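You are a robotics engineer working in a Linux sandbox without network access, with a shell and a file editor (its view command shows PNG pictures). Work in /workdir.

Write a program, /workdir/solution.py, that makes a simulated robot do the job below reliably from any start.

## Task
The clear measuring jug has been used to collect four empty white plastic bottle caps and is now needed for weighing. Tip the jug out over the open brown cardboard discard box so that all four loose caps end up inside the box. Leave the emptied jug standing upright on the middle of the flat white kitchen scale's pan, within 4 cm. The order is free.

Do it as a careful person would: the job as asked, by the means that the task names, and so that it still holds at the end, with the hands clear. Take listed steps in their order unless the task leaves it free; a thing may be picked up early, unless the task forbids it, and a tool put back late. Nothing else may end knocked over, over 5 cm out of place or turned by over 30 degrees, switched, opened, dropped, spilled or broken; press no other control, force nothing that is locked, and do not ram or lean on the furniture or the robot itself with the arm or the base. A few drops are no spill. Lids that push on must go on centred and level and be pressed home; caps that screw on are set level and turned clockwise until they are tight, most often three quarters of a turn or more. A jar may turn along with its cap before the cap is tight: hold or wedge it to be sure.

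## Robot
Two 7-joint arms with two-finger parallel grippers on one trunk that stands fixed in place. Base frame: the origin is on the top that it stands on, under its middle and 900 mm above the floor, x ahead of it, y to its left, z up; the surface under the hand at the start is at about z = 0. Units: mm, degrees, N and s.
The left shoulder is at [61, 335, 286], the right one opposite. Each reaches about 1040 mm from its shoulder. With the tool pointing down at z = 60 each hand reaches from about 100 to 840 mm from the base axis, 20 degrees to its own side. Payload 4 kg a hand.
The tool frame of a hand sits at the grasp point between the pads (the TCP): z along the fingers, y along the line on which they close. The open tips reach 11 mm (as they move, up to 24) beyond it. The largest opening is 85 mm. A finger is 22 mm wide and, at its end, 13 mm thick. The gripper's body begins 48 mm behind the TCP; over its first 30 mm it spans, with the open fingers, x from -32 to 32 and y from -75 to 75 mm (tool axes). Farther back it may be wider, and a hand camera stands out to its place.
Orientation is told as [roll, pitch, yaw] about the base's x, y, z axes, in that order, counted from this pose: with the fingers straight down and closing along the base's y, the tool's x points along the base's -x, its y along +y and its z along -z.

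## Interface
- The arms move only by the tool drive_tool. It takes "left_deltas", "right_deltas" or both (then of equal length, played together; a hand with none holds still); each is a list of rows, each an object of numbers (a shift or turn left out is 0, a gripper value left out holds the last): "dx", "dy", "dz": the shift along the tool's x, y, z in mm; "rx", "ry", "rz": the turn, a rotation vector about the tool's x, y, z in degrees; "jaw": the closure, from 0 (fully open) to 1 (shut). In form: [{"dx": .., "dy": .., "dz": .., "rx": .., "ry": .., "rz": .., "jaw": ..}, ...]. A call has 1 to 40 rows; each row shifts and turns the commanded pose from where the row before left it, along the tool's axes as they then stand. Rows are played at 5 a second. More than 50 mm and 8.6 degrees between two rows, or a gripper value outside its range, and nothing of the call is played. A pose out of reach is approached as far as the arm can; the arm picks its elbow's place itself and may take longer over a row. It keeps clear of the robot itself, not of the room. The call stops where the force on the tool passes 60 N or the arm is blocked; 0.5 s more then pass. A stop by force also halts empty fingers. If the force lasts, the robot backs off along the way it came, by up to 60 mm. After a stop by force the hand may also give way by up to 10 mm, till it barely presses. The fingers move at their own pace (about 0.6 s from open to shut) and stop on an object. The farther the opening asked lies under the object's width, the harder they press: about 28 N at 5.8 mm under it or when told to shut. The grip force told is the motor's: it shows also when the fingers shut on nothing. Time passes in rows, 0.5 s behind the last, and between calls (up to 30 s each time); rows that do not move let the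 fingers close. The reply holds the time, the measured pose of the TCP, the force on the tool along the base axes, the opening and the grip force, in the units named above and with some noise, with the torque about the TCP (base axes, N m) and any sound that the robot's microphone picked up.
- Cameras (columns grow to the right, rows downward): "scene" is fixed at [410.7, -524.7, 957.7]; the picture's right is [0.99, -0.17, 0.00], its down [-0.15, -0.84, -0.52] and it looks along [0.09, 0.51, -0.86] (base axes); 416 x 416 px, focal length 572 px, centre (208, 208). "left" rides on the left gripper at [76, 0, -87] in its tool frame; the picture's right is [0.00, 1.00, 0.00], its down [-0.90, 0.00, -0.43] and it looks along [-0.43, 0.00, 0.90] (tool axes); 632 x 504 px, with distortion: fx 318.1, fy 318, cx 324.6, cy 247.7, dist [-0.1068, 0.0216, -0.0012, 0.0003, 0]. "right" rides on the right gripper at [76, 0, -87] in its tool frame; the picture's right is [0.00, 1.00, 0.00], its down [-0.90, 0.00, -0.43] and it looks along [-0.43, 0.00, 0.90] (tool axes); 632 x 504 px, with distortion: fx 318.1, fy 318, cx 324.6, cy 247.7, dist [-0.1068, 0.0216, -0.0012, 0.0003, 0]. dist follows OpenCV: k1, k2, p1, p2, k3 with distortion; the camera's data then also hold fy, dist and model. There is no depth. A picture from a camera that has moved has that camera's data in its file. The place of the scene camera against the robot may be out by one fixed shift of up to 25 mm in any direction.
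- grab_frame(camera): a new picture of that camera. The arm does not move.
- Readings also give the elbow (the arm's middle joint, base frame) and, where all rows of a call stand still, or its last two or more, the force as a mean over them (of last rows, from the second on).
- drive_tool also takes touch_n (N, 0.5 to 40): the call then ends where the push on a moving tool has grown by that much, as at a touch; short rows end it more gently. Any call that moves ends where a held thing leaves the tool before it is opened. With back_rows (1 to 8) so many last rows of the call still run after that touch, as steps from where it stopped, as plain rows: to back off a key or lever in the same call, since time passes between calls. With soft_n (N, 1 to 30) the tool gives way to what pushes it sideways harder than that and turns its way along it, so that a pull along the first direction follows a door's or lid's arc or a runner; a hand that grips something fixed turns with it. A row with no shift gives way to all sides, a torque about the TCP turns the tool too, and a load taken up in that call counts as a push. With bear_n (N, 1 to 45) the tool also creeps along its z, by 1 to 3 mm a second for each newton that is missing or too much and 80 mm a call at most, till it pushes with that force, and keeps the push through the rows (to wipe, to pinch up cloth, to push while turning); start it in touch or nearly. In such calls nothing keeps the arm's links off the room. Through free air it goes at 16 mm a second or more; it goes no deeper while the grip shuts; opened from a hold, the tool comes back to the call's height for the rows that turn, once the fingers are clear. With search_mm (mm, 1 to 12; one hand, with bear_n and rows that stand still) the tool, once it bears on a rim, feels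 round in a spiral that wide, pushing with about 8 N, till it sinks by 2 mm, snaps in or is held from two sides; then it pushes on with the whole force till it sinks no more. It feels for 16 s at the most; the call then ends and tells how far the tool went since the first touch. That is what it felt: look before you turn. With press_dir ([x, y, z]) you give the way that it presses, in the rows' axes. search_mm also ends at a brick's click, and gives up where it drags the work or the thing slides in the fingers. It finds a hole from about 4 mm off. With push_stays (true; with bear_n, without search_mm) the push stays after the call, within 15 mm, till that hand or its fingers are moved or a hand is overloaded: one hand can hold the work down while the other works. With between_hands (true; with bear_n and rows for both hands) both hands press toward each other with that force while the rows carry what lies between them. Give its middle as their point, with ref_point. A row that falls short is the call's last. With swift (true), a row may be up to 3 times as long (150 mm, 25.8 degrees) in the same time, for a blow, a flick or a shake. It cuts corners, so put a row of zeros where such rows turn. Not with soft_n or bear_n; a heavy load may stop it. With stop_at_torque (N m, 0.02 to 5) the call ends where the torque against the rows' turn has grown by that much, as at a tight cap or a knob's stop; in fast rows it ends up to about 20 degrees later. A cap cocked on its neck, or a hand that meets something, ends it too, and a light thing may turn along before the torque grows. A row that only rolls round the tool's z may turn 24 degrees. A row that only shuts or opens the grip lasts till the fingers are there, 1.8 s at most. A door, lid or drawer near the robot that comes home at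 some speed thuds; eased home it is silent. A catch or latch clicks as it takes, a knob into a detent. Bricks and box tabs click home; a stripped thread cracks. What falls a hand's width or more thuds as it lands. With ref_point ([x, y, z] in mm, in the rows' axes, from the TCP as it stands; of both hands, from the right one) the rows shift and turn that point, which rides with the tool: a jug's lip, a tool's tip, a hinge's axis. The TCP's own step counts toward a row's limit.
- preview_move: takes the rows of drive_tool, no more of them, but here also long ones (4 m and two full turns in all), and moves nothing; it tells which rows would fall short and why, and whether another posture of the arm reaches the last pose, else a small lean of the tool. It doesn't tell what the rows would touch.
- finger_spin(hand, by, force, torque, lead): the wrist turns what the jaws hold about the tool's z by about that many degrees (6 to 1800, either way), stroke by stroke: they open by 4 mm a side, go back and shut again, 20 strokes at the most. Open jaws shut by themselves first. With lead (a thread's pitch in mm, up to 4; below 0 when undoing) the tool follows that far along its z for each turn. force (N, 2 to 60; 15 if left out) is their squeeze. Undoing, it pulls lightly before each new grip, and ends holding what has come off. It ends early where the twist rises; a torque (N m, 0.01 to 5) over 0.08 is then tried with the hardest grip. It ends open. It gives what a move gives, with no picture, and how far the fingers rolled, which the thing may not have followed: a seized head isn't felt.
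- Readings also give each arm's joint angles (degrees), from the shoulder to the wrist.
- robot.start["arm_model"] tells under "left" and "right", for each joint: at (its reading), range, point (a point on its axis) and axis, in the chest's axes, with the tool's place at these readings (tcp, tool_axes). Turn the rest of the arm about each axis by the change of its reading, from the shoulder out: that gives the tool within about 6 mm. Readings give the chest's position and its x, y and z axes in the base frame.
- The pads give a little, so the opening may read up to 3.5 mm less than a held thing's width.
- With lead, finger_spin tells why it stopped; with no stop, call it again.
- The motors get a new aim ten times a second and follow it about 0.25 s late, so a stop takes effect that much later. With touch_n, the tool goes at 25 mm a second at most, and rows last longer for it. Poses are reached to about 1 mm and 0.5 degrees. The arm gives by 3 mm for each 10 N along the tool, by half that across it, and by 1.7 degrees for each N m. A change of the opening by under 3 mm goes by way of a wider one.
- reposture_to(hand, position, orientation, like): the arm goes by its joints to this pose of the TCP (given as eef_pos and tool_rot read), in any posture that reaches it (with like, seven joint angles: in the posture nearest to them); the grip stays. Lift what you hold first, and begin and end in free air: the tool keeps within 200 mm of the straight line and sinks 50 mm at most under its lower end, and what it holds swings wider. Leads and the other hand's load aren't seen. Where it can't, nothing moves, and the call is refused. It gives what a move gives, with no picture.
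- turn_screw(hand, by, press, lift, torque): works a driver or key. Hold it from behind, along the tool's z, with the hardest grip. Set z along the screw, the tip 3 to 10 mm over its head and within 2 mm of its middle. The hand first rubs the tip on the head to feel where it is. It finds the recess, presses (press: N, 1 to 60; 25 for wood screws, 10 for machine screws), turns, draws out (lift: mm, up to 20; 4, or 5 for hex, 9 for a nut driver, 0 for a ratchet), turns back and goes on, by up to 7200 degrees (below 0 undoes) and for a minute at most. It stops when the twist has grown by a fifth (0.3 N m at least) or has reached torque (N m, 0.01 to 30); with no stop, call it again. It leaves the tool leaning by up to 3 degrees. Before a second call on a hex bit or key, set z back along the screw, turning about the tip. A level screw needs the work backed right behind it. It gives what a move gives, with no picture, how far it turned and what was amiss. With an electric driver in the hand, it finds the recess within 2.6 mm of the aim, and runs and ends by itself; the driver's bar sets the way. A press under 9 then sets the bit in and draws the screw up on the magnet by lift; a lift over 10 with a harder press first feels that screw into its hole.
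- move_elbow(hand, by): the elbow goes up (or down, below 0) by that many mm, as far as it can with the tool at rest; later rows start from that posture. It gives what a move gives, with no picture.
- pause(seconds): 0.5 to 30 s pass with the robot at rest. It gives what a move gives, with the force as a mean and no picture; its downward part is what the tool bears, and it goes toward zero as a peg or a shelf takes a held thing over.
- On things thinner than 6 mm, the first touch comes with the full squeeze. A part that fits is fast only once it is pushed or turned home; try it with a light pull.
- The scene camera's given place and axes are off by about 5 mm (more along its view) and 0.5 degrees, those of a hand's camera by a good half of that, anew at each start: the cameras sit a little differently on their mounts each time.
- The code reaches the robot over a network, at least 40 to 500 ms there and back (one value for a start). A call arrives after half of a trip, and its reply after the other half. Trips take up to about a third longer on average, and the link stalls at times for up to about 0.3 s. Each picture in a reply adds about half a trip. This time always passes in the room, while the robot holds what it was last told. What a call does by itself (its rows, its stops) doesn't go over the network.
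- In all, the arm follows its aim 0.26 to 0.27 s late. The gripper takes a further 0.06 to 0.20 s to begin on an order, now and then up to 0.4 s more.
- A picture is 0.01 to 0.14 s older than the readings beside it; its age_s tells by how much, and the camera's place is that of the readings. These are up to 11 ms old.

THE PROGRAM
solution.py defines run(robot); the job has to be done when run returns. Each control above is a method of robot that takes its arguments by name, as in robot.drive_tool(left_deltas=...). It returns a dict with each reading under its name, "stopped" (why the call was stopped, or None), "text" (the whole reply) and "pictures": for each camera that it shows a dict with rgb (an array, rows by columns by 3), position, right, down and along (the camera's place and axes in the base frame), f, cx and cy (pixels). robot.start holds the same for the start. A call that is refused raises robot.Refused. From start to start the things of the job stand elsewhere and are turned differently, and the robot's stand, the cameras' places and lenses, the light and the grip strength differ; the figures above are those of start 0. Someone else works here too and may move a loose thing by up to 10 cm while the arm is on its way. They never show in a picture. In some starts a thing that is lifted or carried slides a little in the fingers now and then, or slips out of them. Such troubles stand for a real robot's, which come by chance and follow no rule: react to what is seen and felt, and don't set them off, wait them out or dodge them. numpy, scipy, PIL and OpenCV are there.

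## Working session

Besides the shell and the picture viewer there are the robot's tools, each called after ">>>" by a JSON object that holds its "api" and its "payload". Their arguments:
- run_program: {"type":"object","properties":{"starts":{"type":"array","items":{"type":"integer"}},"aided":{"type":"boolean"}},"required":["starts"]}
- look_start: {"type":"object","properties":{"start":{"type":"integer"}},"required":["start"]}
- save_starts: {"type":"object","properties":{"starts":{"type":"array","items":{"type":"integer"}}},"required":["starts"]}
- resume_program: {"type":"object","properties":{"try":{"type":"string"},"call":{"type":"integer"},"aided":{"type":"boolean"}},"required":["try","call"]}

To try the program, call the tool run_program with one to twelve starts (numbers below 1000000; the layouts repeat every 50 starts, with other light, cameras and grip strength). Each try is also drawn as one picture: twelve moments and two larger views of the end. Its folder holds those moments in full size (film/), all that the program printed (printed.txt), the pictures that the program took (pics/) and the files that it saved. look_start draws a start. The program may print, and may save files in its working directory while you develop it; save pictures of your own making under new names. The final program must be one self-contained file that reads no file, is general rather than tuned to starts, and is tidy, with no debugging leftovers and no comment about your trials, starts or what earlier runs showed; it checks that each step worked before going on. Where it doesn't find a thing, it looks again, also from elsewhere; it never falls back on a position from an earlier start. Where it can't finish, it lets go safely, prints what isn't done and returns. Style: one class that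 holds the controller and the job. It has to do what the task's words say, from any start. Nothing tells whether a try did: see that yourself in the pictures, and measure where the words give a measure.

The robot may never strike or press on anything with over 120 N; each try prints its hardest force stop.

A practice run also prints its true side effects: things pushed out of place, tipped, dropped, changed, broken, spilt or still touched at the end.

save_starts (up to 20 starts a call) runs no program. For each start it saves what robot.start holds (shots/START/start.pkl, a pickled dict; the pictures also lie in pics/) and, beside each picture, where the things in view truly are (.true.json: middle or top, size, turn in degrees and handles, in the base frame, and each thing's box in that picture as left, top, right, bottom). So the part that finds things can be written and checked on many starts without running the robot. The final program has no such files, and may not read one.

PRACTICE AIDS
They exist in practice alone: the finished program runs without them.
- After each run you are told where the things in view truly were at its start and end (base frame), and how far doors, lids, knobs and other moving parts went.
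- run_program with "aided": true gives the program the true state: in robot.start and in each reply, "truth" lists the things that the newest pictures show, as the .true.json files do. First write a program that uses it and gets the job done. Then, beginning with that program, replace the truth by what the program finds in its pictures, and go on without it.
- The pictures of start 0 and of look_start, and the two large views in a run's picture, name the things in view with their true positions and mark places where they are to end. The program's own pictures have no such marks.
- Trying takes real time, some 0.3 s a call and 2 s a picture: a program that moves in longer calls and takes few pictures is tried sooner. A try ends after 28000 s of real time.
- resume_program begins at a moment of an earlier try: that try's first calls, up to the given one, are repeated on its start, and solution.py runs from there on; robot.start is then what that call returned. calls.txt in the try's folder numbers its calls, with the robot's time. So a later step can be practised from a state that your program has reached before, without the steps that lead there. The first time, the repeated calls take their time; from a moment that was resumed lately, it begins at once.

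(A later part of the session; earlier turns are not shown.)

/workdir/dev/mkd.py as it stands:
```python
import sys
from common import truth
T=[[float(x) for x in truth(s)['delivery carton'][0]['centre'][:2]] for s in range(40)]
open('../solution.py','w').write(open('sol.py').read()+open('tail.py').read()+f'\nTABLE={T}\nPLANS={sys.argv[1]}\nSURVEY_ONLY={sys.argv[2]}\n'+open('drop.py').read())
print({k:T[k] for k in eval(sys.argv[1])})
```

>>> {"api": "run_program", "payload": {"starts": [91020,91021,91022,91023,91024,91025,91026,91027], "aided": true}}

```text
start 91020: the program ran to its end; ended at 204 s after 90 calls; force stops 0; side effects: none; picture: runs/038_start91020/film.png
truly, at the start (base frame, mm): measuring jug middle [485.0, -15.0, 73.0], turned 180.0 degrees; delivery carton middle [474.0, 200.0, 75.0], turned 165.0 degrees; kitchen scale pan top [498.0, -205.0, 18.0], turned -90.0 degrees; bottle cap middle [519.0, 5.0, 12.0], turned -89.0 degrees; bottle cap middle [519.0, -35.0, 12.0], turned -92.0 degrees; bottle cap middle [480.0, 4.0, 12.0], turned -92.0 degrees; bottle cap middle [480.0, -35.0, 12.0], turned -89.0 degrees; bottle cap middle [494.0, -353.0, 190.0], turned -93.0 degrees; bottle cap middle [492.0, -452.0, 190.0], turned -92.0 degrees; kitchen scale tare button middle [394.0, -260.0, 19.0], slid to -0.0 (shut 0.0, open 2.0); green tea bottle middle [494.0, -353.0, 97.0], turned -93.0 degrees; bottle cap middle [495.0, 475.0, 196.0], turned -80.0 degrees; clear ticket flap middle [283.0, 95.0, -3.0], turned to -0.0 degrees (shut 0.0, open 105.0); bottle cap middle [638.0, -356.0, 190.0], turned -88.0 degrees; kitchen scale middle [480.0, -205.0, 9.0], turned -90.0 degrees; bottle cap middle [565.0, -454.0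, 190.0], turned -89.0 degrees
truly, at the end (base frame, mm): measuring jug middle [502.0, -204.0, 91.0], turned 4.0 degrees; delivery carton middle [476.0, 212.0, 75.0], turned 160.0 degrees; kitchen scale pan top [498.0, -205.0, 18.0], turned -90.0 degrees; bottle cap middle [488.0, 139.0, 31.0], turned -133.0 degrees; bottle cap middle [444.0, 179.0, 14.0], turned 151.0 degrees; bottle cap middle [416.0, 284.0, 25.0], turned 66.0 degrees; bottle cap middle [496.0, 155.0, 14.0], turned -128.0 degrees; bottle cap middle [494.0, -353.0, 190.0], turned -93.0 degrees; bottle cap middle [565.0, -347.0, 190.0], turned -90.0 degrees; bottle cap middle [638.0, -356.0, 190.0], turned -88.0 degrees; kitchen scale middle [480.0, -205.0, 9.0], turned -90.0 degrees; green tea bottle middle [494.0, -353.0, 97.0], turned -93.0 degrees; green tea bottle middle [565.0, -347.0, 97.0], turned -90.0 degrees; kitchen scale tare button middle [394.0, -260.0, 19.0], slid to -0.0 (shut 0.0, open 2.0); green tea bottle middle [638.0, -356.0, 97.0], turned -88.0 degrees; green tea bottle middle [492.0, -452.0, 97.0], turned -92.0 degrees
truly, parts that move: kitchen scale tare button slides from 0 (shut) to 2 (open) mm: -0 at the start, -0 to -0 on the way, -0 at the end; clear ticket flap turns from 0 (shut) to 105 (open) degrees: -0 at the start, -0 to -0 on the way, -0 at the end; green power key slides from 0 (shut) to 4 (open) mm: -0 at the start, -0 to -0 on the way, -0 at the end
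layout 20 drop ('check_pour', 1, 0.3)
Setback: the jug's wall is not between the fingers
Done: the four caps are in the box and the empty jug stands on the scale.

start 91021: the program ran to its end; ended at 192 s after 90 calls; force stops 0; side effects: none; picture: runs/038_start91021/film.png
truly, at the start (base frame, mm): measuring jug middle [510.0, -4.0, 73.0], turned -13.0 degrees; delivery carton middle [483.0, 256.0, 75.0], turned -161.0 degrees; kitchen scale pan top [448.0, -205.0, 18.0], turned -90.0 degrees; bottle cap middle [473.0, -16.0, 12.0], turned 79.0 degrees; bottle cap middle [481.0, 22.0, 12.0], turned 76.0 degrees; bottle cap middle [511.0, -24.0, 12.0], turned 76.0 degrees; bottle cap middle [519.0, 14.0, 12.0], turned 78.0 degrees; bottle cap middle [444.0, -353.0, 190.0], turned -93.0 degrees; bottle cap middle [515.0, -347.0, 190.0], turned -90.0 degrees; bottle cap middle [445.0, 475.0, 196.0], turned -80.0 degrees; bottle cap middle [442.0, -452.0, 190.0], turned -92.0 degrees; green tea bottle middle [444.0, -353.0, 97.0], turned -93.0 degrees; kitchen scale tare button middle [344.0, -260.0, 19.0], slid to -0.0 (shut 0.0, open 2.0); kitchen scale middle [430.0, -205.0, 9.0], turned -90.0 degrees; bottle cap middle [524.0, 478.0, 196.0], turned -110.0 degrees; green tea bottle middle [515.0, -347.0, 97.0], turned -90.0 degrees
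truly, at the end (base frame, mm): measuring jug middle [429.0, -203.0, 91.0], turned 171.0 degrees; delivery carton middle [483.0, 256.0, 75.0], turned -161.0 degrees; kitchen scale pan top [448.0, -205.0, 18.0], turned -90.0 degrees; bottle cap middle [466.0, 177.0, 25.0], turned -139.0 degrees; bottle cap middle [521.0, 235.0, 22.0], turned 82.0 degrees; bottle cap middle [484.0, 237.0, 14.0], turned -27.0 degrees; bottle cap middle [409.0, 181.0, 25.0], turned -141.0 degrees; bottle cap middle [444.0, -353.0, 190.0], turned -93.0 degrees; bottle cap middle [515.0, -347.0, 190.0], turned -90.0 degrees; bottle cap middle [588.0, -356.0, 190.0], turned -88.0 degrees; kitchen scale middle [430.0, -205.0, 9.0], turned -90.0 degrees; green tea bottle middle [444.0, -353.0, 97.0], turned -93.0 degrees; green tea bottle middle [515.0, -347.0, 97.0], turned -90.0 degrees; kitchen scale tare button middle [344.0, -260.0, 19.0], slid to -0.0 (shut 0.0, open 2.0); green tea bottle middle [588.0, -356.0, 97.0], turned -88.0 degrees; green tea bottle middle [442.0, -452.0, 97.0], turned -92.0 degrees
truly, parts that move: kitchen scale tare button slides from 0 (shut) to 2 (open) mm: -0 at the start, -0 to -0 on the way, -0 at the end; green power key slides from 0 (shut) to 4 (open) mm: -0 at the start, -0 to -0 on the way, -0 at the end; clear ticket flap turns from 0 (shut) to 105 (open) degrees: -0 at the start, -0 to -0 on the way, -0 at the end
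layout 21 drop ('check_pour', 1, 0.7)
Setback: the jug's wall is not between the fingers
Done: the four caps are in the box and the empty jug stands on the scale.

start 91022: the program ran to its end; ended at 133 s after 61 calls; force stops 0; side effects: none; picture: runs/038_start91022/film.png
truly, at the start (base frame, mm): measuring jug middle [385.0, -15.0, 73.0], turned 180.0 degrees; delivery carton middle [392.0, 224.0, 75.0], turned 86.0 degrees; kitchen scale pan top [398.0, -205.0, 18.0], turned -90.0 degrees; bottle cap middle [419.0, 5.0, 12.0], turned -89.0 degrees; bottle cap middle [419.0, -35.0, 12.0], turned -92.0 degrees; bottle cap middle [380.0, 4.0, 12.0], turned -92.0 degrees; bottle cap middle [380.0, -35.0, 12.0], turned -89.0 degrees; bottle cap middle [394.0, -353.0, 190.0], turned -93.0 degrees; bottle cap middle [465.0, -347.0, 190.0], turned -90.0 degrees; bottle cap middle [538.0, -356.0, 190.0], turned -88.0 degrees; bottle cap middle [392.0, -452.0, 190.0], turned -92.0 degrees; bottle cap middle [395.0, 475.0, 196.0], turned -80.0 degrees; green tea bottle middle [394.0, -353.0, 97.0], turned -93.0 degrees; bottle cap middle [465.0, -454.0, 190.0], turned -89.0 degrees; bottle cap middle [474.0, 478.0, 196.0], turned -110.0 degrees; green tea bottle middle [465.0, -347.0, 97.0], turned -90.0 degrees
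truly, at the end (base frame, mm): measuring jug middle [385.0, -207.0, 91.0], turned 168.0 degrees; delivery carton middle [392.0, 247.0, 75.0], turned 89.0 degrees; kitchen scale pan top [398.0, -205.0, 18.0], turned -90.0 degrees; bottle cap middle [359.0, 315.0, 25.0], turned 100.0 degrees; bottle cap middle [329.0, 150.0, 14.0], turned -83.0 degrees; bottle cap middle [329.0, 230.0, 14.0], turned -176.0 degrees; bottle cap middle [401.0, 271.0, 25.0], turned -91.0 degrees; bottle cap middle [394.0, -353.0, 190.0], turned -93.0 degrees; bottle cap middle [465.0, -347.0, 190.0], turned -90.0 degrees; bottle cap middle [538.0, -356.0, 190.0], turned -88.0 degrees; green tea bottle middle [394.0, -353.0, 97.0], turned -93.0 degrees; kitchen scale middle [380.0, -205.0, 9.0], turned -90.0 degrees; green tea bottle middle [465.0, -347.0, 97.0], turned -90.0 degrees; kitchen scale tare button middle [294.0, -260.0, 19.0], slid to -0.0 (shut 0.0, open 2.0); green tea bottle middle [538.0, -356.0, 97.0], turned -88.0 degrees; green tea bottle middle [392.0, -452.0, 97.0], turned -92.0 degrees
truly, parts that move: green power key slides from 0 (shut) to 4 (open) mm: -0 at the start, -0 to -0 on the way, -0 at the end; kitchen scale tare button slides from 0 (shut) to 2 (open) mm: -0 at the start, -0 to -0 on the way, -0 at the end; clear ticket flap turns from 0 (shut) to 105 (open) degrees: -0 at the start, -0 to -0 on the way, -0 at the end
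layout 22 drop ('withdraw', 2, 0.95)
Setback: the jug's wall is not between the fingers
Done: the four caps are in the box and the empty jug stands on the scale.

start 91023: the program ran to its end; ended at 231 s after 95 calls; force stops 0; side effects: none; picture: runs/038_start91023/film.png
truly, at the start (base frame, mm): measuring jug middle [435.0, -15.0, 73.0], turned 180.0 degrees; delivery carton middle [484.0, 241.0, 75.0], turned 62.0 degrees; kitchen scale pan top [448.0, -205.0, 18.0], turned -90.0 degrees; bottle cap middle [469.0, 5.0, 12.0], turned -89.0 degrees; bottle cap middle [469.0, -35.0, 12.0], turned -92.0 degrees; bottle cap middle [430.0, 5.0, 12.0], turned -92.0 degrees; bottle cap middle [430.0, -35.0, 12.0], turned -89.0 degrees; bottle cap middle [444.0, -353.0, 190.0], turned -93.0 degrees; bottle cap middle [515.0, -347.0, 190.0], turned -90.0 degrees; bottle cap middle [445.0, 475.0, 196.0], turned -80.0 degrees; bottle cap middle [588.0, -356.0, 190.0], turned -88.0 degrees; bottle cap middle [442.0, -452.0, 190.0], turned -92.0 degrees; green tea bottle middle [444.0, -353.0, 97.0], turned -93.0 degrees; kitchen scale middle [430.0, -205.0, 9.0], turned -90.0 degrees; kitchen scale tare button middle [344.0, -260.0, 19.0], slid to -0.0 (shut 0.0, open 2.0); bottle cap middle [524.0, 478.0, 196.0], turned -110.0 degrees
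truly, at the end (base frame, mm): measuring jug middle [459.0, -204.0, 91.0], turned -8.0 degrees; delivery carton middle [472.0, 249.0, 75.0], turned 57.0 degrees; kitchen scale pan top [448.0, -205.0, 18.0], turned -90.0 degrees; bottle cap middle [449.0, 173.0, 14.0], turned 151.0 degrees; bottle cap middle [525.0, 231.0, 14.0], turned 124.0 degrees; bottle cap middle [467.0, 226.0, 14.0], turned 88.0 degrees; bottle cap middle [419.0, 242.0, 14.0], turned -77.0 degrees; bottle cap middle [444.0, -353.0, 190.0], turned -93.0 degrees; bottle cap middle [515.0, -347.0, 190.0], turned -90.0 degrees; bottle cap middle [588.0, -356.0, 190.0], turned -88.0 degrees; kitchen scale middle [430.0, -205.0, 9.0], turned -90.0 degrees; green tea bottle middle [444.0, -353.0, 97.0], turned -93.0 degrees; green tea bottle middle [515.0, -347.0, 97.0], turned -90.0 degrees; kitchen scale tare button middle [344.0, -260.0, 19.0], slid to -0.0 (shut 0.0, open 2.0); bottle cap middle [442.0, -452.0, 190.0], turned -92.0 degrees; bottle cap middle [515.0, -454.0, 190.0], turned -89.0 degrees
truly, parts that move: kitchen scale tare button slides from 0 (shut) to 2 (open) mm: -0 at the start, -0 to -0 on the way, -0 at the end; green power key slides from 0 (shut) to 4 (open) mm: -0 at the start, -0 to -0 on the way, -0 at the end; clear ticket flap turns from 0 (shut) to 105 (open) degrees: -0 at the start, -0 to -0 on the way, -0 at the end
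layout 23 drop ('put_on_scale', 2, 0.5)
Setback: the jug's wall is not between the fingers
Done: the four caps are in the box and the empty jug stands on the scale.

start 91024: the program ran to its end; ended at 122 s after 62 calls; force stops 0; side effects: none; picture: runs/038_start91024/film.png
truly, at the start (base frame, mm): measuring jug middle [485.0, -65.0, 73.0], turned 180.0 degrees; delivery carton middle [466.0, 178.0, 75.0], turned 81.0 degrees; kitchen scale pan top [498.0, -255.0, 18.0], turned -90.0 degrees; bottle cap middle [519.0, -45.0, 12.0], turned -89.0 degrees; bottle cap middle [519.0, -85.0, 12.0], turned -92.0 degrees; bottle cap middle [480.0, -46.0, 12.0], turned -92.0 degrees; bottle cap middle [480.0, -85.0, 12.0], turned -89.0 degrees; bottle cap middle [494.0, -403.0, 190.0], turned -93.0 degrees; bottle cap middle [495.0, 425.0, 196.0], turned -80.0 degrees; bottle cap middle [565.0, -397.0, 190.0], turned -90.0 degrees; bottle cap middle [574.0, 428.0, 196.0], turned -110.0 degrees
truly, at the end (base frame, mm): measuring jug middle [486.0, -254.0, 91.0], turned 177.0 degrees; delivery carton middle [468.0, 192.0, 75.0], turned 80.0 degrees; kitchen scale pan top [498.0, -255.0, 18.0], turned -90.0 degrees; bottle cap middle [461.0, 118.0, 14.0], turned -41.0 degrees; bottle cap middle [481.0, 85.0, 14.0], turned -51.0 degrees; bottle cap middle [503.0, 224.0, 14.0], turned 62.0 degrees; bottle cap middle [505.0, 115.0, 14.0], turned 124.0 degrees; bottle cap middle [494.0, -403.0, 190.0], turned -93.0 degrees; bottle cap middle [565.0, -397.0, 190.0], turned -90.0 degrees; bottle cap middle [638.0, -406.0, 190.0], turned -88.0 degrees; kitchen scale middle [480.0, -255.0, 9.0], turned -90.0 degrees; green tea bottle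 middle [494.0, -403.0, 97.0], turned -93.0 degrees; green tea bottle middle [565.0, -397.0, 97.0], turned -90.0 degrees; kitchen scale tare button middle [394.0, -310.0, 19.0], slid to -0.0 (shut 0.0, open 2.0); green tea bottle middle [638.0, -406.0, 97.0], turned -88.0 degrees; green power key middle [395.0, 596.0, 320.0], slid to -0.0 (shut 0.0, open 4.0)
truly, parts that move: green power key slides from 0 (shut) to 4 (open) mm: -0 at the start, -0 to -0 on the way, -0 at the end; kitchen scale tare button slides from 0 (shut) to 2 (open) mm: -0 at the start, -0 to -0 on the way, -0 at the end; clear ticket flap turns from 0 (shut) to 105 (open) degrees: -0 at the start, -0 to -0 on the way, -0 at the end
layout 24 drop ('check_pour', 1, 0.05)
Setback: the jug's wall is not between the fingers
Done: the four caps are in the box and the empty jug stands on the scale.

start 91025: the program ran to its end; ended at 127 s after 68 calls; force stops 0; side effects: jug was dropped, not set down; picture: runs/038_start91025/film.png
truly, at the start (base frame, mm): measuring jug middle [435.0, 35.0, 73.0], turned 180.0 degrees; delivery carton middle [443.0, 288.0, 75.0], turned 155.0 degrees; kitchen scale pan top [448.0, -155.0, 18.0], turned -90.0 degrees; bottle cap middle [469.0, 55.0, 12.0], turned -89.0 degrees; bottle cap middle [469.0, 15.0, 12.0], turned -92.0 degrees; bottle cap middle [430.0, 55.0, 12.0], turned -92.0 degrees; bottle cap middle [430.0, 15.0, 12.0], turned -89.0 degrees; bottle cap middle [444.0, -303.0, 190.0], turned -93.0 degrees; bottle cap middle [515.0, -297.0, 190.0], turned -90.0 degrees; bottle cap middle [588.0, -306.0, 190.0], turned -88.0 degrees; bottle cap middle [442.0, -402.0, 190.0], turned -92.0 degrees; green tea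 bottle middle [444.0, -303.0, 97.0], turned -93.0 degrees; bottle cap middle [515.0, -404.0, 190.0], turned -89.0 degrees; green tea bottle middle [515.0, -297.0, 97.0], turned -90.0 degrees; kitchen scale tare button middle [344.0, -210.0, 19.0], slid to -0.0 (shut 0.0, open 2.0); kitchen scale middle [430.0, -155.0, 9.0], turned -90.0 degrees
truly, at the end (base frame, mm): measuring jug middle [462.0, -151.0, 91.0], turned -9.0 degrees; delivery carton middle [443.0, 288.0, 75.0], turned 155.0 degrees; kitchen scale pan top [448.0, -155.0, 18.0], turned -90.0 degrees; bottle cap middle [422.0, 277.0, 14.0], turned 107.0 degrees; bottle cap middle [337.0, 293.0, 14.0], turned -72.0 degrees; bottle cap middle [459.0, 224.0, 14.0], turned -151.0 degrees; bottle cap middle [398.0, 307.0, 14.0], turned 45.0 degrees; bottle cap middle [444.0, -303.0, 190.0], turned -93.0 degrees; bottle cap middle [515.0, -297.0, 190.0], turned -90.0 degrees; bottle cap middle [588.0, -306.0, 190.0], turned -88.0 degrees; kitchen scale middle [430.0, -155.0, 9.0], turned -90.0 degrees; green tea bottle middle [444.0, -303.0, 97.0], turned -93.0 degrees; green tea bottle middle [515.0, -297.0, 97.0], turned -90.0 degrees; kitchen scale tare button middle [344.0, -210.0, 19.0], slid to -0.0 (shut 0.0, open 2.0); bottle cap middle [442.0, -402.0, 190.0], turned -92.0 degrees; bottle cap middle [515.0, -404.0, 190.0], turned -89.0 degrees
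truly, parts that move: kitchen scale tare button slides from 0 (shut) to 2 (open) mm: -0 at the start, -0 to -0 on the way, -0 at the end; green power key slides from 0 (shut) to 4 (open) mm: -0 at the start, -0 to -0 on the way, -0 at the end; clear ticket flap turns from 0 (shut) to 105 (open) degrees: -0 at the start, -0 to -0 on the way, -0 at the end
layout 25 drop ('put_on_scale', 3, 0.5)
Setback: the jug's wall is not between the fingers
Done: the four caps are in the box and the empty jug stands on the scale.

start 91026: the program ran to its end; ended at 129 s after 61 calls; force stops 0; side effects: none; picture: runs/038_start91026/film.png
truly, at the start (base frame, mm): measuring jug middle [485.0, -19.0, 73.0], turned -178.0 degrees; delivery carton middle [437.0, 224.0, 75.0], turned -160.0 degrees; kitchen scale pan top [448.0, -205.0, 18.0], turned -90.0 degrees; bottle cap middle [519.0, 2.0, 12.0], turned -87.0 degrees; bottle cap middle [520.0, -37.0, 12.0], turned -90.0 degrees; bottle cap middle [480.0, 1.0, 12.0], turned -90.0 degrees; bottle cap middle [481.0, -38.0, 12.0], turned -87.0 degrees; bottle cap middle [444.0, -353.0, 190.0], turned -93.0 degrees; bottle cap middle [515.0, -347.0, 190.0], turned -90.0 degrees; bottle cap middle [588.0, -356.0, 190.0], turned -88.0 degrees; bottle cap middle [445.0, 475.0, 196.0], turned -80.0 degrees; bottle cap middle [442.0, -452.0, 190.0], turned -92.0 degrees
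truly, at the end (base frame, mm): measuring jug middle [435.0, -203.0, 91.0], turned 175.0 degrees; delivery carton middle [434.0, 239.0, 75.0], turned -163.0 degrees; kitchen scale pan top [448.0, -205.0, 18.0], turned -90.0 degrees; bottle cap middle [357.0, 182.0, 14.0], turned 90.0 degrees; bottle cap middle [456.0, 241.0, 14.0], turned 79.0 degrees; bottle cap middle [375.0, 217.0, 14.0], turned -34.0 degrees; bottle cap middle [434.0, 176.0, 25.0], turned 128.0 degrees; bottle cap middle [444.0, -353.0, 190.0], turned -93.0 degrees; bottle cap middle [515.0, -347.0, 190.0], turned -90.0 degrees; bottle cap middle [588.0, -356.0, 190.0], turned -88.0 degrees; kitchen scale middle [430.0, -205.0, 9.0], turned -90.0 degrees; green tea bottle middle [444.0, -353.0, 97.0], turned -93.0 degrees; green tea bottle middle [515.0, -347.0, 97.0], turned -90.0 degrees; kitchen scale tare button middle [344.0, -260.0, 19.0], slid to -0.0 (shut 0.0, open 2.0); green tea bottle middle [588.0, -356.0, 97.0], turned -88.0 degrees; green tea bottle middle [442.0, -452.0, 97.0], turned -92.0 degrees
truly, parts that move: green power key slides from 0 (shut) to 4 (open) mm: -0 at the start, -0 to -0 on the way, -0 at the end; kitchen scale tare button slides from 0 (shut) to 2 (open) mm: -0 at the start, -0 to -0 on the way, -0 at the end; clear ticket flap turns from 0 (shut) to 105 (open) degrees: -0 at the start, -0 to -0 on the way, -0 at the end
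layout 26 drop ('withdraw', 2, 0.7)
Setback: the jug's wall is not between the fingers
Done: the four caps are in the box and the empty jug stands on the scale.

start 91027: the program ran to its end; ended at 194 s after 90 calls; force stops 0; side effects: none; picture: runs/038_start91027/film.png
truly, at the start (base frame, mm): measuring jug middle [513.0, -53.0, 73.0], turned -159.0 degrees; delivery carton middle [462.0, 198.0, 75.0], turned -90.0 degrees; kitchen scale pan top [448.0, -255.0, 18.0], turned -90.0 degrees; bottle cap middle [538.0, -23.0, 12.0], turned -68.0 degrees; bottle cap middle [552.0, -60.0, 12.0], turned -71.0 degrees; bottle cap middle [502.0, -37.0, 12.0], turned -71.0 degrees; bottle cap middle [516.0, -73.0, 12.0], turned -68.0 degrees; bottle cap middle [445.0, 425.0, 196.0], turned -80.0 degrees; bottle cap middle [524.0, 428.0, 196.0], turned -110.0 degrees; bottle cap middle [444.0, -403.0, 190.0], turned -93.0 degrees; bottle cap middle [515.0, -397.0, 190.0], turned -90.0 degrees; bottle cap middle [440.0, 512.0, 196.0], turned -95.0 degrees; clear ticket flap middle [233.0, 45.0, -3.0], turned to -0.0 degrees (shut 0.0, open 105.0); bottle cap middle [604.0, 432.0, 196.0], turned -60.0 degrees; mint water bottle middle [445.0, 425.0, 101.0], turned -80.0 degrees; bottle cap middle [588.0, -406.0, 190.0], turned -88.0 degrees
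truly, at the end (base frame, mm): measuring jug middle [463.0, -255.0, 91.0], turned -11.0 degrees; delivery carton middle [462.0, 207.0, 75.0], turned -91.0 degrees; kitchen scale pan top [448.0, -255.0, 18.0], turned -90.0 degrees; bottle cap middle [401.0, 114.0, 14.0], turned -112.0 degrees; bottle cap middle [451.0, 210.0, 14.0], turned -14.0 degrees; bottle cap middle [406.0, 155.0, 14.0], turned 11.0 degrees; bottle cap middle [515.0, 97.0, 25.0], turned 177.0 degrees; bottle cap middle [444.0, -403.0, 190.0], turned -93.0 degrees; bottle cap middle [515.0, -397.0, 190.0], turned -90.0 degrees; bottle cap middle [588.0, -406.0, 190.0], turned -88.0 degrees; kitchen scale middle [430.0, -255.0, 9.0], turned -90.0 degrees; green tea bottle middle [444.0, -403.0, 97.0], turned -93.0 degrees; green tea bottle middle [515.0, -397.0, 97.0], turned -90.0 degrees; bottle cap middle [442.0, -502.0, 190.0], turned -92.0 degrees; kitchen scale tare button middle [344.0, -310.0, 19.0], slid to -0.0 (shut 0.0, open 2.0); green tea bottle middle [588.0, -406.0, 97.0], turned -88.0 degrees
truly, parts that move: clear ticket flap turns from 0 (shut) to 105 (open) degrees: -0 at the start, -0 to -0 on the way, -0 at the end; green power key slides from 0 (shut) to 4 (open) mm: -0 at the start, -0 to -0 on the way, -0 at the end; kitchen scale tare button slides from 0 (shut) to 2 (open) mm: -0 at the start, -0 to -0 on the way, -0 at the end
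layout 27 drop ('check_pour', 1, 0.5)
Setback: the jug's wall is not between the fingers
Done: the four caps are in the box and the empty jug stands on the scale.
```

```bash
cd /workdir/dev; cp sol.py sol_v5.py
python mkd.py "{28:('pick_up',2,.4),29:('pick_up',2,.9),30:('pour',1,.2),31:('pour',1,.6),32:('pour',1,.9),33:('pour',2,.2)}" False
```

```text
{28: [463.0, 293.0], 29: [412.0, 298.0], 30: [377.0, 296.0], 31: [489.0, 306.0], 32: [508.0, 257.0], 33: [506.0, 167.0]}
```

>>> {"api": "run_program", "payload": {"starts": [91028,91029,91030,91031,91032,91033], "aided": true}}

```text
start 91028: the program ran to its end; ended at 111 s after 63 calls; force stops 0; side effects: none; picture: runs/039_start91028/film.png
truly, at the start (base frame, mm): measuring jug middle [432.0, 23.0, 73.0], turned 15.0 degrees; delivery carton middle [463.0, 293.0, 75.0], turned 89.0 degrees; kitchen scale pan top [398.0, -155.0, 18.0], turned -90.0 degrees; bottle cap middle [404.0, -5.0, 12.0], turned 106.0 degrees; bottle cap middle [394.0, 33.0, 12.0], turned 103.0 degrees; bottle cap middle [442.0, 5.0, 12.0], turned 103.0 degrees; bottle cap middle [432.0, 43.0, 12.0], turned 106.0 degrees; bottle cap middle [394.0, -303.0, 190.0], turned -93.0 degrees; bottle cap middle [465.0, -297.0, 190.0], turned -90.0 degrees; bottle cap middle [538.0, -306.0, 190.0], turned -88.0 degrees; bottle cap middle [392.0, -402.0, 190.0], turned -92.0 degrees; green tea bottle middle [394.0, -303.0, 97.0], turned -93.0 degrees; bottle cap middle [465.0, -404.0, 190.0], turned -89.0 degrees; green tea bottle middle [465.0, -297.0, 97.0], turned -90.0 degrees; kitchen scale middle [380.0, -155.0, 9.0], turned -90.0 degrees; kitchen scale tare button middle [294.0, -210.0, 19.0], slid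 to -0.0 (shut 0.0, open 2.0)
truly, at the end (base frame, mm): measuring jug middle [382.0, -157.0, 91.0], turned 179.0 degrees; delivery carton middle [463.0, 293.0, 75.0], turned 89.0 degrees; kitchen scale pan top [398.0, -155.0, 18.0], turned -90.0 degrees; bottle cap middle [464.0, 256.0, 14.0], turned -65.0 degrees; bottle cap middle [398.0, 209.0, 14.0], turned 15.0 degrees; bottle cap middle [431.0, 315.0, 14.0], turned 132.0 degrees; bottle cap middle [444.0, 209.0, 14.0], turned -55.0 degrees; bottle cap middle [394.0, -303.0, 190.0], turned -93.0 degrees; bottle cap middle [465.0, -297.0, 190.0], turned -90.0 degrees; bottle cap middle [538.0, -306.0, 190.0], turned -88.0 degrees; kitchen scale middle [380.0, -155.0, 9.0], turned -90.0 degrees; green tea bottle middle [394.0, -303.0, 97.0], turned -93.0 degrees; green tea bottle middle [465.0, -297.0, 97.0], turned -90.0 degrees; kitchen scale tare button middle [294.0, -210.0, 19.0], slid to -0.0 (shut 0.0, open 2.0); green tea bottle middle [538.0, -306.0, 97.0], turned -88.0 degrees; green tea bottle middle [392.0, -402.0, 97.0], turned -92.0 degrees
truly, parts that move: kitchen scale tare button slides from 0 (shut) to 2 (open) mm: -0 at the start, -0 to -0 on the way, -0 at the end; clear ticket flap turns from 0 (shut) to 105 (open) degrees: -0 at the start, -0 to -0 on the way, -0 at the end
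layout 28 drop ('pick_up', 2, 0.4)
Setback: the jug's wall is not between the fingers
Done: the four caps are in the box and the empty jug stands on the scale.

start 91029: the program ran to its end; ended at 233 s after 121 calls; force stops 1, the hardest at 60 N; side effects: jug tipped; jug was dropped, not set down; picture: runs/039_start91029/film.png
truly, at the start (base frame, mm): measuring jug middle [510.0, 62.0, 73.0], turned 167.0 degrees; delivery carton middle [412.0, 298.0, 75.0], turned -90.0 degrees; kitchen scale pan top [398.0, -155.0, 18.0], turned -90.0 degrees; bottle cap middle [547.0, 74.0, 12.0], turned -102.0 degrees; bottle cap middle [538.0, 35.0, 12.0], turned -105.0 degrees; bottle cap middle [509.0, 82.0, 12.0], turned -105.0 degrees; bottle cap middle [500.0, 44.0, 12.0], turned -102.0 degrees; bottle cap middle [394.0, -303.0, 190.0], turned -93.0 degrees; bottle cap middle [465.0, -297.0, 190.0], turned -90.0 degrees; bottle cap middle [538.0, -306.0, 190.0], turned -88.0 degrees; bottle cap middle [392.0, -402.0, 190.0], turned -92.0 degrees; bottle cap middle [465.0, -404.0, 190.0], turned -89.0 degrees; green tea bottle middle [394.0, -303.0, 97.0], turned -93.0 degrees; green tea bottle middle [465.0, -297.0, 97.0], turned -90.0 degrees; bottle cap middle [395.0, 525.0, 196.0], turned -80.0 degrees; bottle cap middle [539.0, -405.0, 190.0], turned -91.0 degrees
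truly, at the end (base frame, mm): measuring jug middle [517.0, -79.0, 60.0], turned 179.0 degrees; delivery carton middle [412.0, 298.0, 75.0], turned -90.0 degrees; kitchen scale pan top [398.0, -155.0, 18.0], turned -90.0 degrees; bottle cap middle [550.0, -111.0, 19.0], turned 90.0 degrees; bottle cap middle [534.0, -42.0, 15.0], turned 98.0 degrees; bottle cap middle [510.0, -115.0, 22.0], turned 113.0 degrees; bottle cap middle [524.0, -80.0, 17.0], turned 164.0 degrees; bottle cap middle [538.0, -306.0, 190.0], turned -88.0 degrees; bottle cap middle [465.0, -297.0, 190.0], turned -90.0 degrees; bottle cap middle [394.0, -303.0, 190.0], turned -93.0 degrees; green tea bottle middle [538.0, -306.0, 97.0], turned -88.0 degrees; green tea bottle middle [465.0, -297.0, 97.0], turned -90.0 degrees; kitchen scale middle [380.0, -155.0, 9.0], turned -90.0 degrees; green tea bottle middle [394.0, -303.0, 97.0], turned -93.0 degrees; bottle cap middle [465.0, -404.0, 190.0], turned -89.0 degrees; bottle cap middle [392.0, -402.0, 190.0], turned -92.0 degrees
truly, parts that move: kitchen scale tare button slides from 0 (shut) to 2 (open) mm: -0 at the start, -0 to -0 on the way, -0 at the end
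layout 29 drop ('pick_up', 2, 0.9)
Setback: the jug's wall is not between the fingers
Setback: the right arm was stopped: stopped in row 6 (right hand): the arm was blocked (forearm on something outside); the commanded pose is now the measured one
Setback: the right arm was stopped: stopped in row 6 (right hand): the arm was blocked (forearm on something outside); the commanded pose is now the measured one
Setback: the right arm was stopped: stopped in row 6 (right hand): the arm was blocked (forearm on something outside); the commanded pose is now the measured one
Setback: the fingers did not come to rest on the fallen jug
Setback: the right arm was stopped: stopped in row 6 (right hand): the arm was blocked (forearm on something outside); the commanded pose is now the measured one
Setback: the right arm was stopped: stopped in row 3 (right hand): the force on the tool passed its limit at 60 N (the readings are from after the stop); the commanded pose is now the measured one
Setback: the right arm was stopped: stopped in row 6 (right hand): the arm was blocked (forearm on something outside); the commanded pose is now the measured one
Not done: the caps are not all tipped into the box.
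Not done: the emptied jug does not stand on the middle of the scale.

start 91030: the program ran to its end; ended at 316 s after 144 calls; force stops 0; side effects: jug was dropped, not set down; picture: runs/039_start91030/film.png
truly, at the start (base frame, mm): measuring jug middle [343.0, 72.0, 73.0], turned 3.0 degrees; delivery carton middle [377.0, 296.0, 75.0], turned 4.0 degrees; kitchen scale pan top [398.0, -155.0, 18.0], turned -90.0 degrees; bottle cap middle [310.0, 50.0, 12.0], turned 95.0 degrees; bottle cap middle [308.0, 89.0, 12.0], turned 91.0 degrees; bottle cap middle [349.0, 53.0, 12.0], turned 91.0 degrees; bottle cap middle [346.0, 92.0, 12.0], turned 94.0 degrees; bottle cap middle [465.0, -297.0, 190.0], turned -90.0 degrees; bottle cap middle [394.0, -303.0, 190.0], turned -93.0 degrees; bottle cap middle [538.0, -306.0, 190.0], turned -88.0 degrees; bottle cap middle [395.0, 525.0, 196.0], turned -80.0 degrees; green tea bottle middle [465.0, -297.0, 97.0], turned -90.0 degrees; bottle cap middle [474.0, 528.0, 196.0], turned -110.0 degrees; bottle cap middle [465.0, -404.0, 190.0], turned -89.0 degrees; kitchen scale middle [380.0, -155.0, 9.0], turned -90.0 degrees; green tea bottle middle [394.0, -303.0, 97.0], turned -93.0 degrees
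truly, at the end (base frame, mm): measuring jug middle [349.0, 50.0, 73.0], turned 121.0 degrees; delivery carton middle [378.0, 299.0, 75.0], turned 4.0 degrees; kitchen scale pan top [398.0, -155.0, 18.0], turned -90.0 degrees; bottle cap middle [324.0, 17.0, 58.0], turned 84.0 degrees; bottle cap middle [321.0, 32.0, 23.0], turned 99.0 degrees; bottle cap middle [281.0, 190.0, 8.0], turned 5.0 degrees; bottle cap middle [344.0, 68.0, 25.0], turned -86.0 degrees; clear ticket flap middle [183.0, 145.0, -3.0], turned to -0.0 degrees (shut 0.0, open 105.0); price ticket middle [220.0, 127.0, -25.0], turned -90.0 degrees; kitchen scale middle [380.0, -155.0, 9.0], turned -90.0 degrees; bottle cap middle [395.0, 525.0, 196.0], turned -80.0 degrees; bottle cap middle [394.0, -303.0, 190.0], turned -93.0 degrees; bottle cap middle [465.0, -297.0, 190.0], turned -90.0 degrees; kitchen scale tare button middle [294.0, -210.0, 19.0], slid to -0.0 (shut 0.0, open 2.0); bottle cap middle [474.0, 528.0, 196.0], turned -110.0 degrees; price ticket middle [220.0, -138.0, -25.0], turned -90.0 degrees
truly, parts that move: kitchen scale tare button slides from 0 (shut) to 2 (open) mm: -0 at the start, -0 to -0 on the way, -0 at the end; clear ticket flap turns from 0 (shut) to 105 (open) degrees: -0 at the start, -0 to -0 on the way, -0 at the end
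layout 30 drop ('pour', 1, 0.2)
Setback: the jug's wall is not between the fingers
Setback: no standing jug is in sight
Setback: the fallen jug does not lie as expected
Setback: the fallen jug does not lie as expected
Setback: the jug is not where it was expected
Setback: the fallen jug does not lie as expected
Setback: the fallen jug does not lie as expected
Setback: the fallen jug does not lie as expected
Not done: the caps are not all tipped into the box.
Not done: the emptied jug does not stand on the middle of the scale.

start 91031: the program ran to its end; ended at 227 s after 115 calls; force stops 0; side effects: none; picture: runs/039_start91031/film.png
truly, at the start (base frame, mm): measuring jug middle [482.0, 49.0, 73.0], turned -164.0 degrees; delivery carton middle [489.0, 306.0, 75.0], turned -80.0 degrees; kitchen scale pan top [448.0, -155.0, 18.0], turned -90.0 degrees; bottle cap middle [509.0, 77.0, 12.0], turned -72.0 degrees; bottle cap middle [520.0, 40.0, 12.0], turned -75.0 degrees; bottle cap middle [472.0, 66.0, 12.0], turned -75.0 degrees; bottle cap middle [483.0, 29.0, 12.0], turned -73.0 degrees; bottle cap middle [444.0, -303.0, 190.0], turned -93.0 degrees; bottle cap middle [445.0, 525.0, 196.0], turned -80.0 degrees; bottle cap middle [515.0, -297.0, 190.0], turned -90.0 degrees; bottle cap middle [524.0, 528.0, 196.0], turned -110.0 degrees; bottle cap middle [442.0, -402.0, 190.0], turned -92.0 degrees; bottle cap middle [440.0, 612.0, 196.0], turned -95.0 degrees; green tea bottle middle [444.0, -303.0, 97.0], turned -93.0 degrees; bottle cap middle [604.0, 532.0, 196.0], turned -60.0 degrees; kitchen scale middle [430.0, -155.0, 9.0], turned -90.0 degrees
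truly, at the end (base frame, mm): measuring jug middle [465.0, -153.0, 91.0], turned 0.0 degrees; delivery carton middle [489.0, 306.0, 75.0], turned -80.0 degrees; kitchen scale pan top [448.0, -155.0, 18.0], turned -90.0 degrees; bottle cap middle [32.0, 122.0, 8.0], turned -103.0 degrees; bottle cap middle [447.0, 315.0, 14.0], turned -92.0 degrees; bottle cap middle [95.0, 176.0, 8.0], turned 61.0 degrees; bottle cap middle [493.0, 241.0, 14.0], turned -65.0 degrees; bottle cap middle [444.0, -303.0, 190.0], turned -93.0 degrees; bottle cap middle [515.0, -297.0, 190.0], turned -90.0 degrees; bottle cap middle [588.0, -306.0, 190.0], turned -88.0 degrees; kitchen scale middle [430.0, -155.0, 9.0], turned -90.0 degrees; green tea bottle middle [444.0, -303.0, 97.0], turned -93.0 degrees; green tea bottle middle [515.0, -297.0, 97.0], turned -90.0 degrees; kitchen scale tare button middle [344.0, -210.0, 19.0], slid to -0.0 (shut 0.0, open 2.0); green tea bottle middle [588.0, -306.0, 97.0], turned -88.0 degrees; green tea bottle middle [442.0, -402.0, 97.0], turned -92.0 degrees
truly, parts that move: kitchen scale tare button slides from 0 (shut) to 2 (open) mm: -0 at the start, -0 to -0 on the way, -0 at the end; clear ticket flap turns from 0 (shut) to 105 (open) degrees: -0 at the start, -0 to -0 on the way, -0 at the end
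layout 31 drop ('pour', 1, 0.6)
Setback: the jug's wall is not between the fingers
Setback: only 2 caps show in the box
The jug is empty and stands on the scale. Of the caps tipped into the box, only 2 can be told apart.

start 91032: the program ran to its end; ended at 285 s after 144 calls; force stops 0; side effects: none; picture: runs/039_start91032/film.png
truly, at the start (base frame, mm): measuring jug middle [609.0, 27.0, 73.0], turned 1.0 degrees; delivery carton middle [508.0, 257.0, 75.0], turned -85.0 degrees; kitchen scale pan top [498.0, -155.0, 18.0], turned -90.0 degrees; bottle cap middle [575.0, 7.0, 12.0], turned 92.0 degrees; bottle cap middle [574.0, 46.0, 12.0], turned 89.0 degrees; bottle cap middle [614.0, 8.0, 12.0], turned 89.0 degrees; bottle cap middle [613.0, 47.0, 12.0], turned 92.0 degrees; bottle cap middle [494.0, -303.0, 190.0], turned -93.0 degrees; bottle cap middle [565.0, -297.0, 190.0], turned -90.0 degrees; kitchen scale tare button middle [394.0, -210.0, 19.0], slid to -0.0 (shut 0.0, open 2.0); bottle cap middle [492.0, -402.0, 190.0], turned -92.0 degrees; green tea bottle middle [494.0, -303.0, 97.0], turned -93.0 degrees; bottle cap middle [638.0, -306.0, 190.0], turned -88.0 degrees; kitchen scale middle [480.0, -155.0, 9.0], turned -90.0 degrees; price ticket middle [320.0, -138.0, -25.0], turned -90.0 degrees; green tea bottle middle [565.0, -297.0, 97.0], turned -90.0 degrees
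truly, at the end (base frame, mm): measuring jug middle [453.0, 12.0, 73.0], turned -115.0 degrees; delivery carton middle [514.0, 283.0, 75.0], turned -91.0 degrees; kitchen scale pan top [498.0, -155.0, 18.0], turned -90.0 degrees; bottle cap middle [440.0, 52.0, 23.0], turned 45.0 degrees; bottle cap middle [461.0, -2.0, 23.0], turned -119.0 degrees; bottle cap middle [426.0, 12.0, 23.0], turned -68.0 degrees; bottle cap middle [424.0, 35.0, 54.0], turned 65.0 degrees; kitchen scale middle [480.0, -155.0, 9.0], turned -90.0 degrees; bottle cap middle [565.0, -297.0, 190.0], turned -90.0 degrees; bottle cap middle [494.0, -303.0, 190.0], turned -93.0 degrees; bottle cap middle [638.0, -306.0, 190.0], turned -88.0 degrees; price ticket middle [320.0, 127.0, -25.0], turned -90.0 degrees; clear ticket flap middle [283.0, 145.0, -3.0], turned to -0.0 degrees (shut 0.0, open 105.0); kitchen scale tare button middle [394.0, -210.0, 19.0], slid to -0.0 (shut 0.0, open 2.0); green tea bottle middle [565.0, -297.0, 97.0], turned -90.0 degrees; green tea bottle middle [494.0, -303.0, 97.0], turned -93.0 degrees
truly, parts that move: kitchen scale tare button slides from 0 (shut) to 2 (open) mm: -0 at the start, -0 to -0 on the way, -0 at the end; clear ticket flap turns from 0 (shut) to 105 (open) degrees: -0 at the start, -0 to -0 on the way, -0 at the end
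layout 32 drop ('pour', 1, 0.9)
Setback: the jug's wall is not between the fingers
Setback: no standing jug is in sight
Setback: the fallen jug does not lie as expected
Setback: the fallen jug does not lie as expected
Setback: the fallen jug does not lie as expected
Setback: the fallen jug does not lie as expected
Setback: the fallen jug does not lie as expected
Setback: the fallen jug does not lie as expected
Not done: the caps are not all tipped into the box.
Not done: the emptied jug does not stand on the middle of the scale.

start 91033: the program ran to its end; ended at 146 s after 67 calls; force stops 0; side effects: none; picture: runs/039_start91033/film.png
truly, at the start (base frame, mm): measuring jug middle [418.0, -54.0, 73.0], turned 171.0 degrees; delivery carton middle [506.0, 167.0, 75.0], turned 173.0 degrees; kitchen scale pan top [498.0, -255.0, 18.0], turned -90.0 degrees; bottle cap middle [454.0, -40.0, 12.0], turned -98.0 degrees; bottle cap middle [448.0, -78.0, 12.0], turned -101.0 degrees; bottle cap middle [416.0, -34.0, 12.0], turned -101.0 degrees; bottle cap middle [410.0, -72.0, 12.0], turned -98.0 degrees; bottle cap middle [494.0, -403.0, 190.0], turned -93.0 degrees; bottle cap middle [495.0, 425.0, 196.0], turned -80.0 degrees; clear ticket flap middle [283.0, 45.0, -3.0], turned to -0.0 degrees (shut 0.0, open 105.0); price ticket middle [320.0, 27.0, -25.0], turned -90.0 degrees; bottle cap middle [574.0, 428.0, 196.0], turned -110.0 degrees
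truly, at the end (base frame, mm): measuring jug middle [492.0, -253.0, 91.0], turned -171.0 degrees; delivery carton middle [509.0, 185.0, 75.0], turned 168.0 degrees; kitchen scale pan top [498.0, -255.0, 18.0], turned -90.0 degrees; bottle cap middle [476.0, 116.0, 25.0], turned -11.0 degrees; bottle cap middle [536.0, 216.0, 14.0], turned 179.0 degrees; bottle cap middle [520.0, 142.0, 25.0], turned -153.0 degrees; bottle cap middle [448.0, 145.0, 14.0], turned 96.0 degrees; bottle cap middle [494.0, -403.0, 190.0], turned -93.0 degrees; bottle cap middle [565.0, -397.0, 190.0], turned -90.0 degrees; bottle cap middle [638.0, -406.0, 190.0], turned -88.0 degrees; kitchen scale middle [480.0, -255.0, 9.0], turned -90.0 degrees; green tea bottle middle [494.0, -403.0, 97.0], turned -93.0 degrees; green tea bottle middle [565.0, -397.0, 97.0], turned -90.0 degrees; kitchen scale tare button middle [394.0, -310.0, 19.0], slid to -0.0 (shut 0.0, open 2.0); green tea bottle middle [638.0, -406.0, 97.0], turned -88.0 degrees; green power key middle [395.0, 596.0, 320.0], slid to -0.0 (shut 0.0, open 4.0)
truly, parts that move: clear ticket flap turns from 0 (shut) to 105 (open) degrees: -0 at the start, -0 to -0 on the way, -0 at the end; green power key slides from 0 (shut) to 4 (open) mm: -0 at the start, -0 to -0 on the way, -0 at the end; kitchen scale tare button slides from 0 (shut) to 2 (open) mm: -0 at the start, -0 to -0 on the way, -0 at the end
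layout 33 drop ('pour', 2, 0.2)
Setback: the jug's wall is not between the fingers
Done: the four caps are in the box and the empty jug stands on the scale.
```

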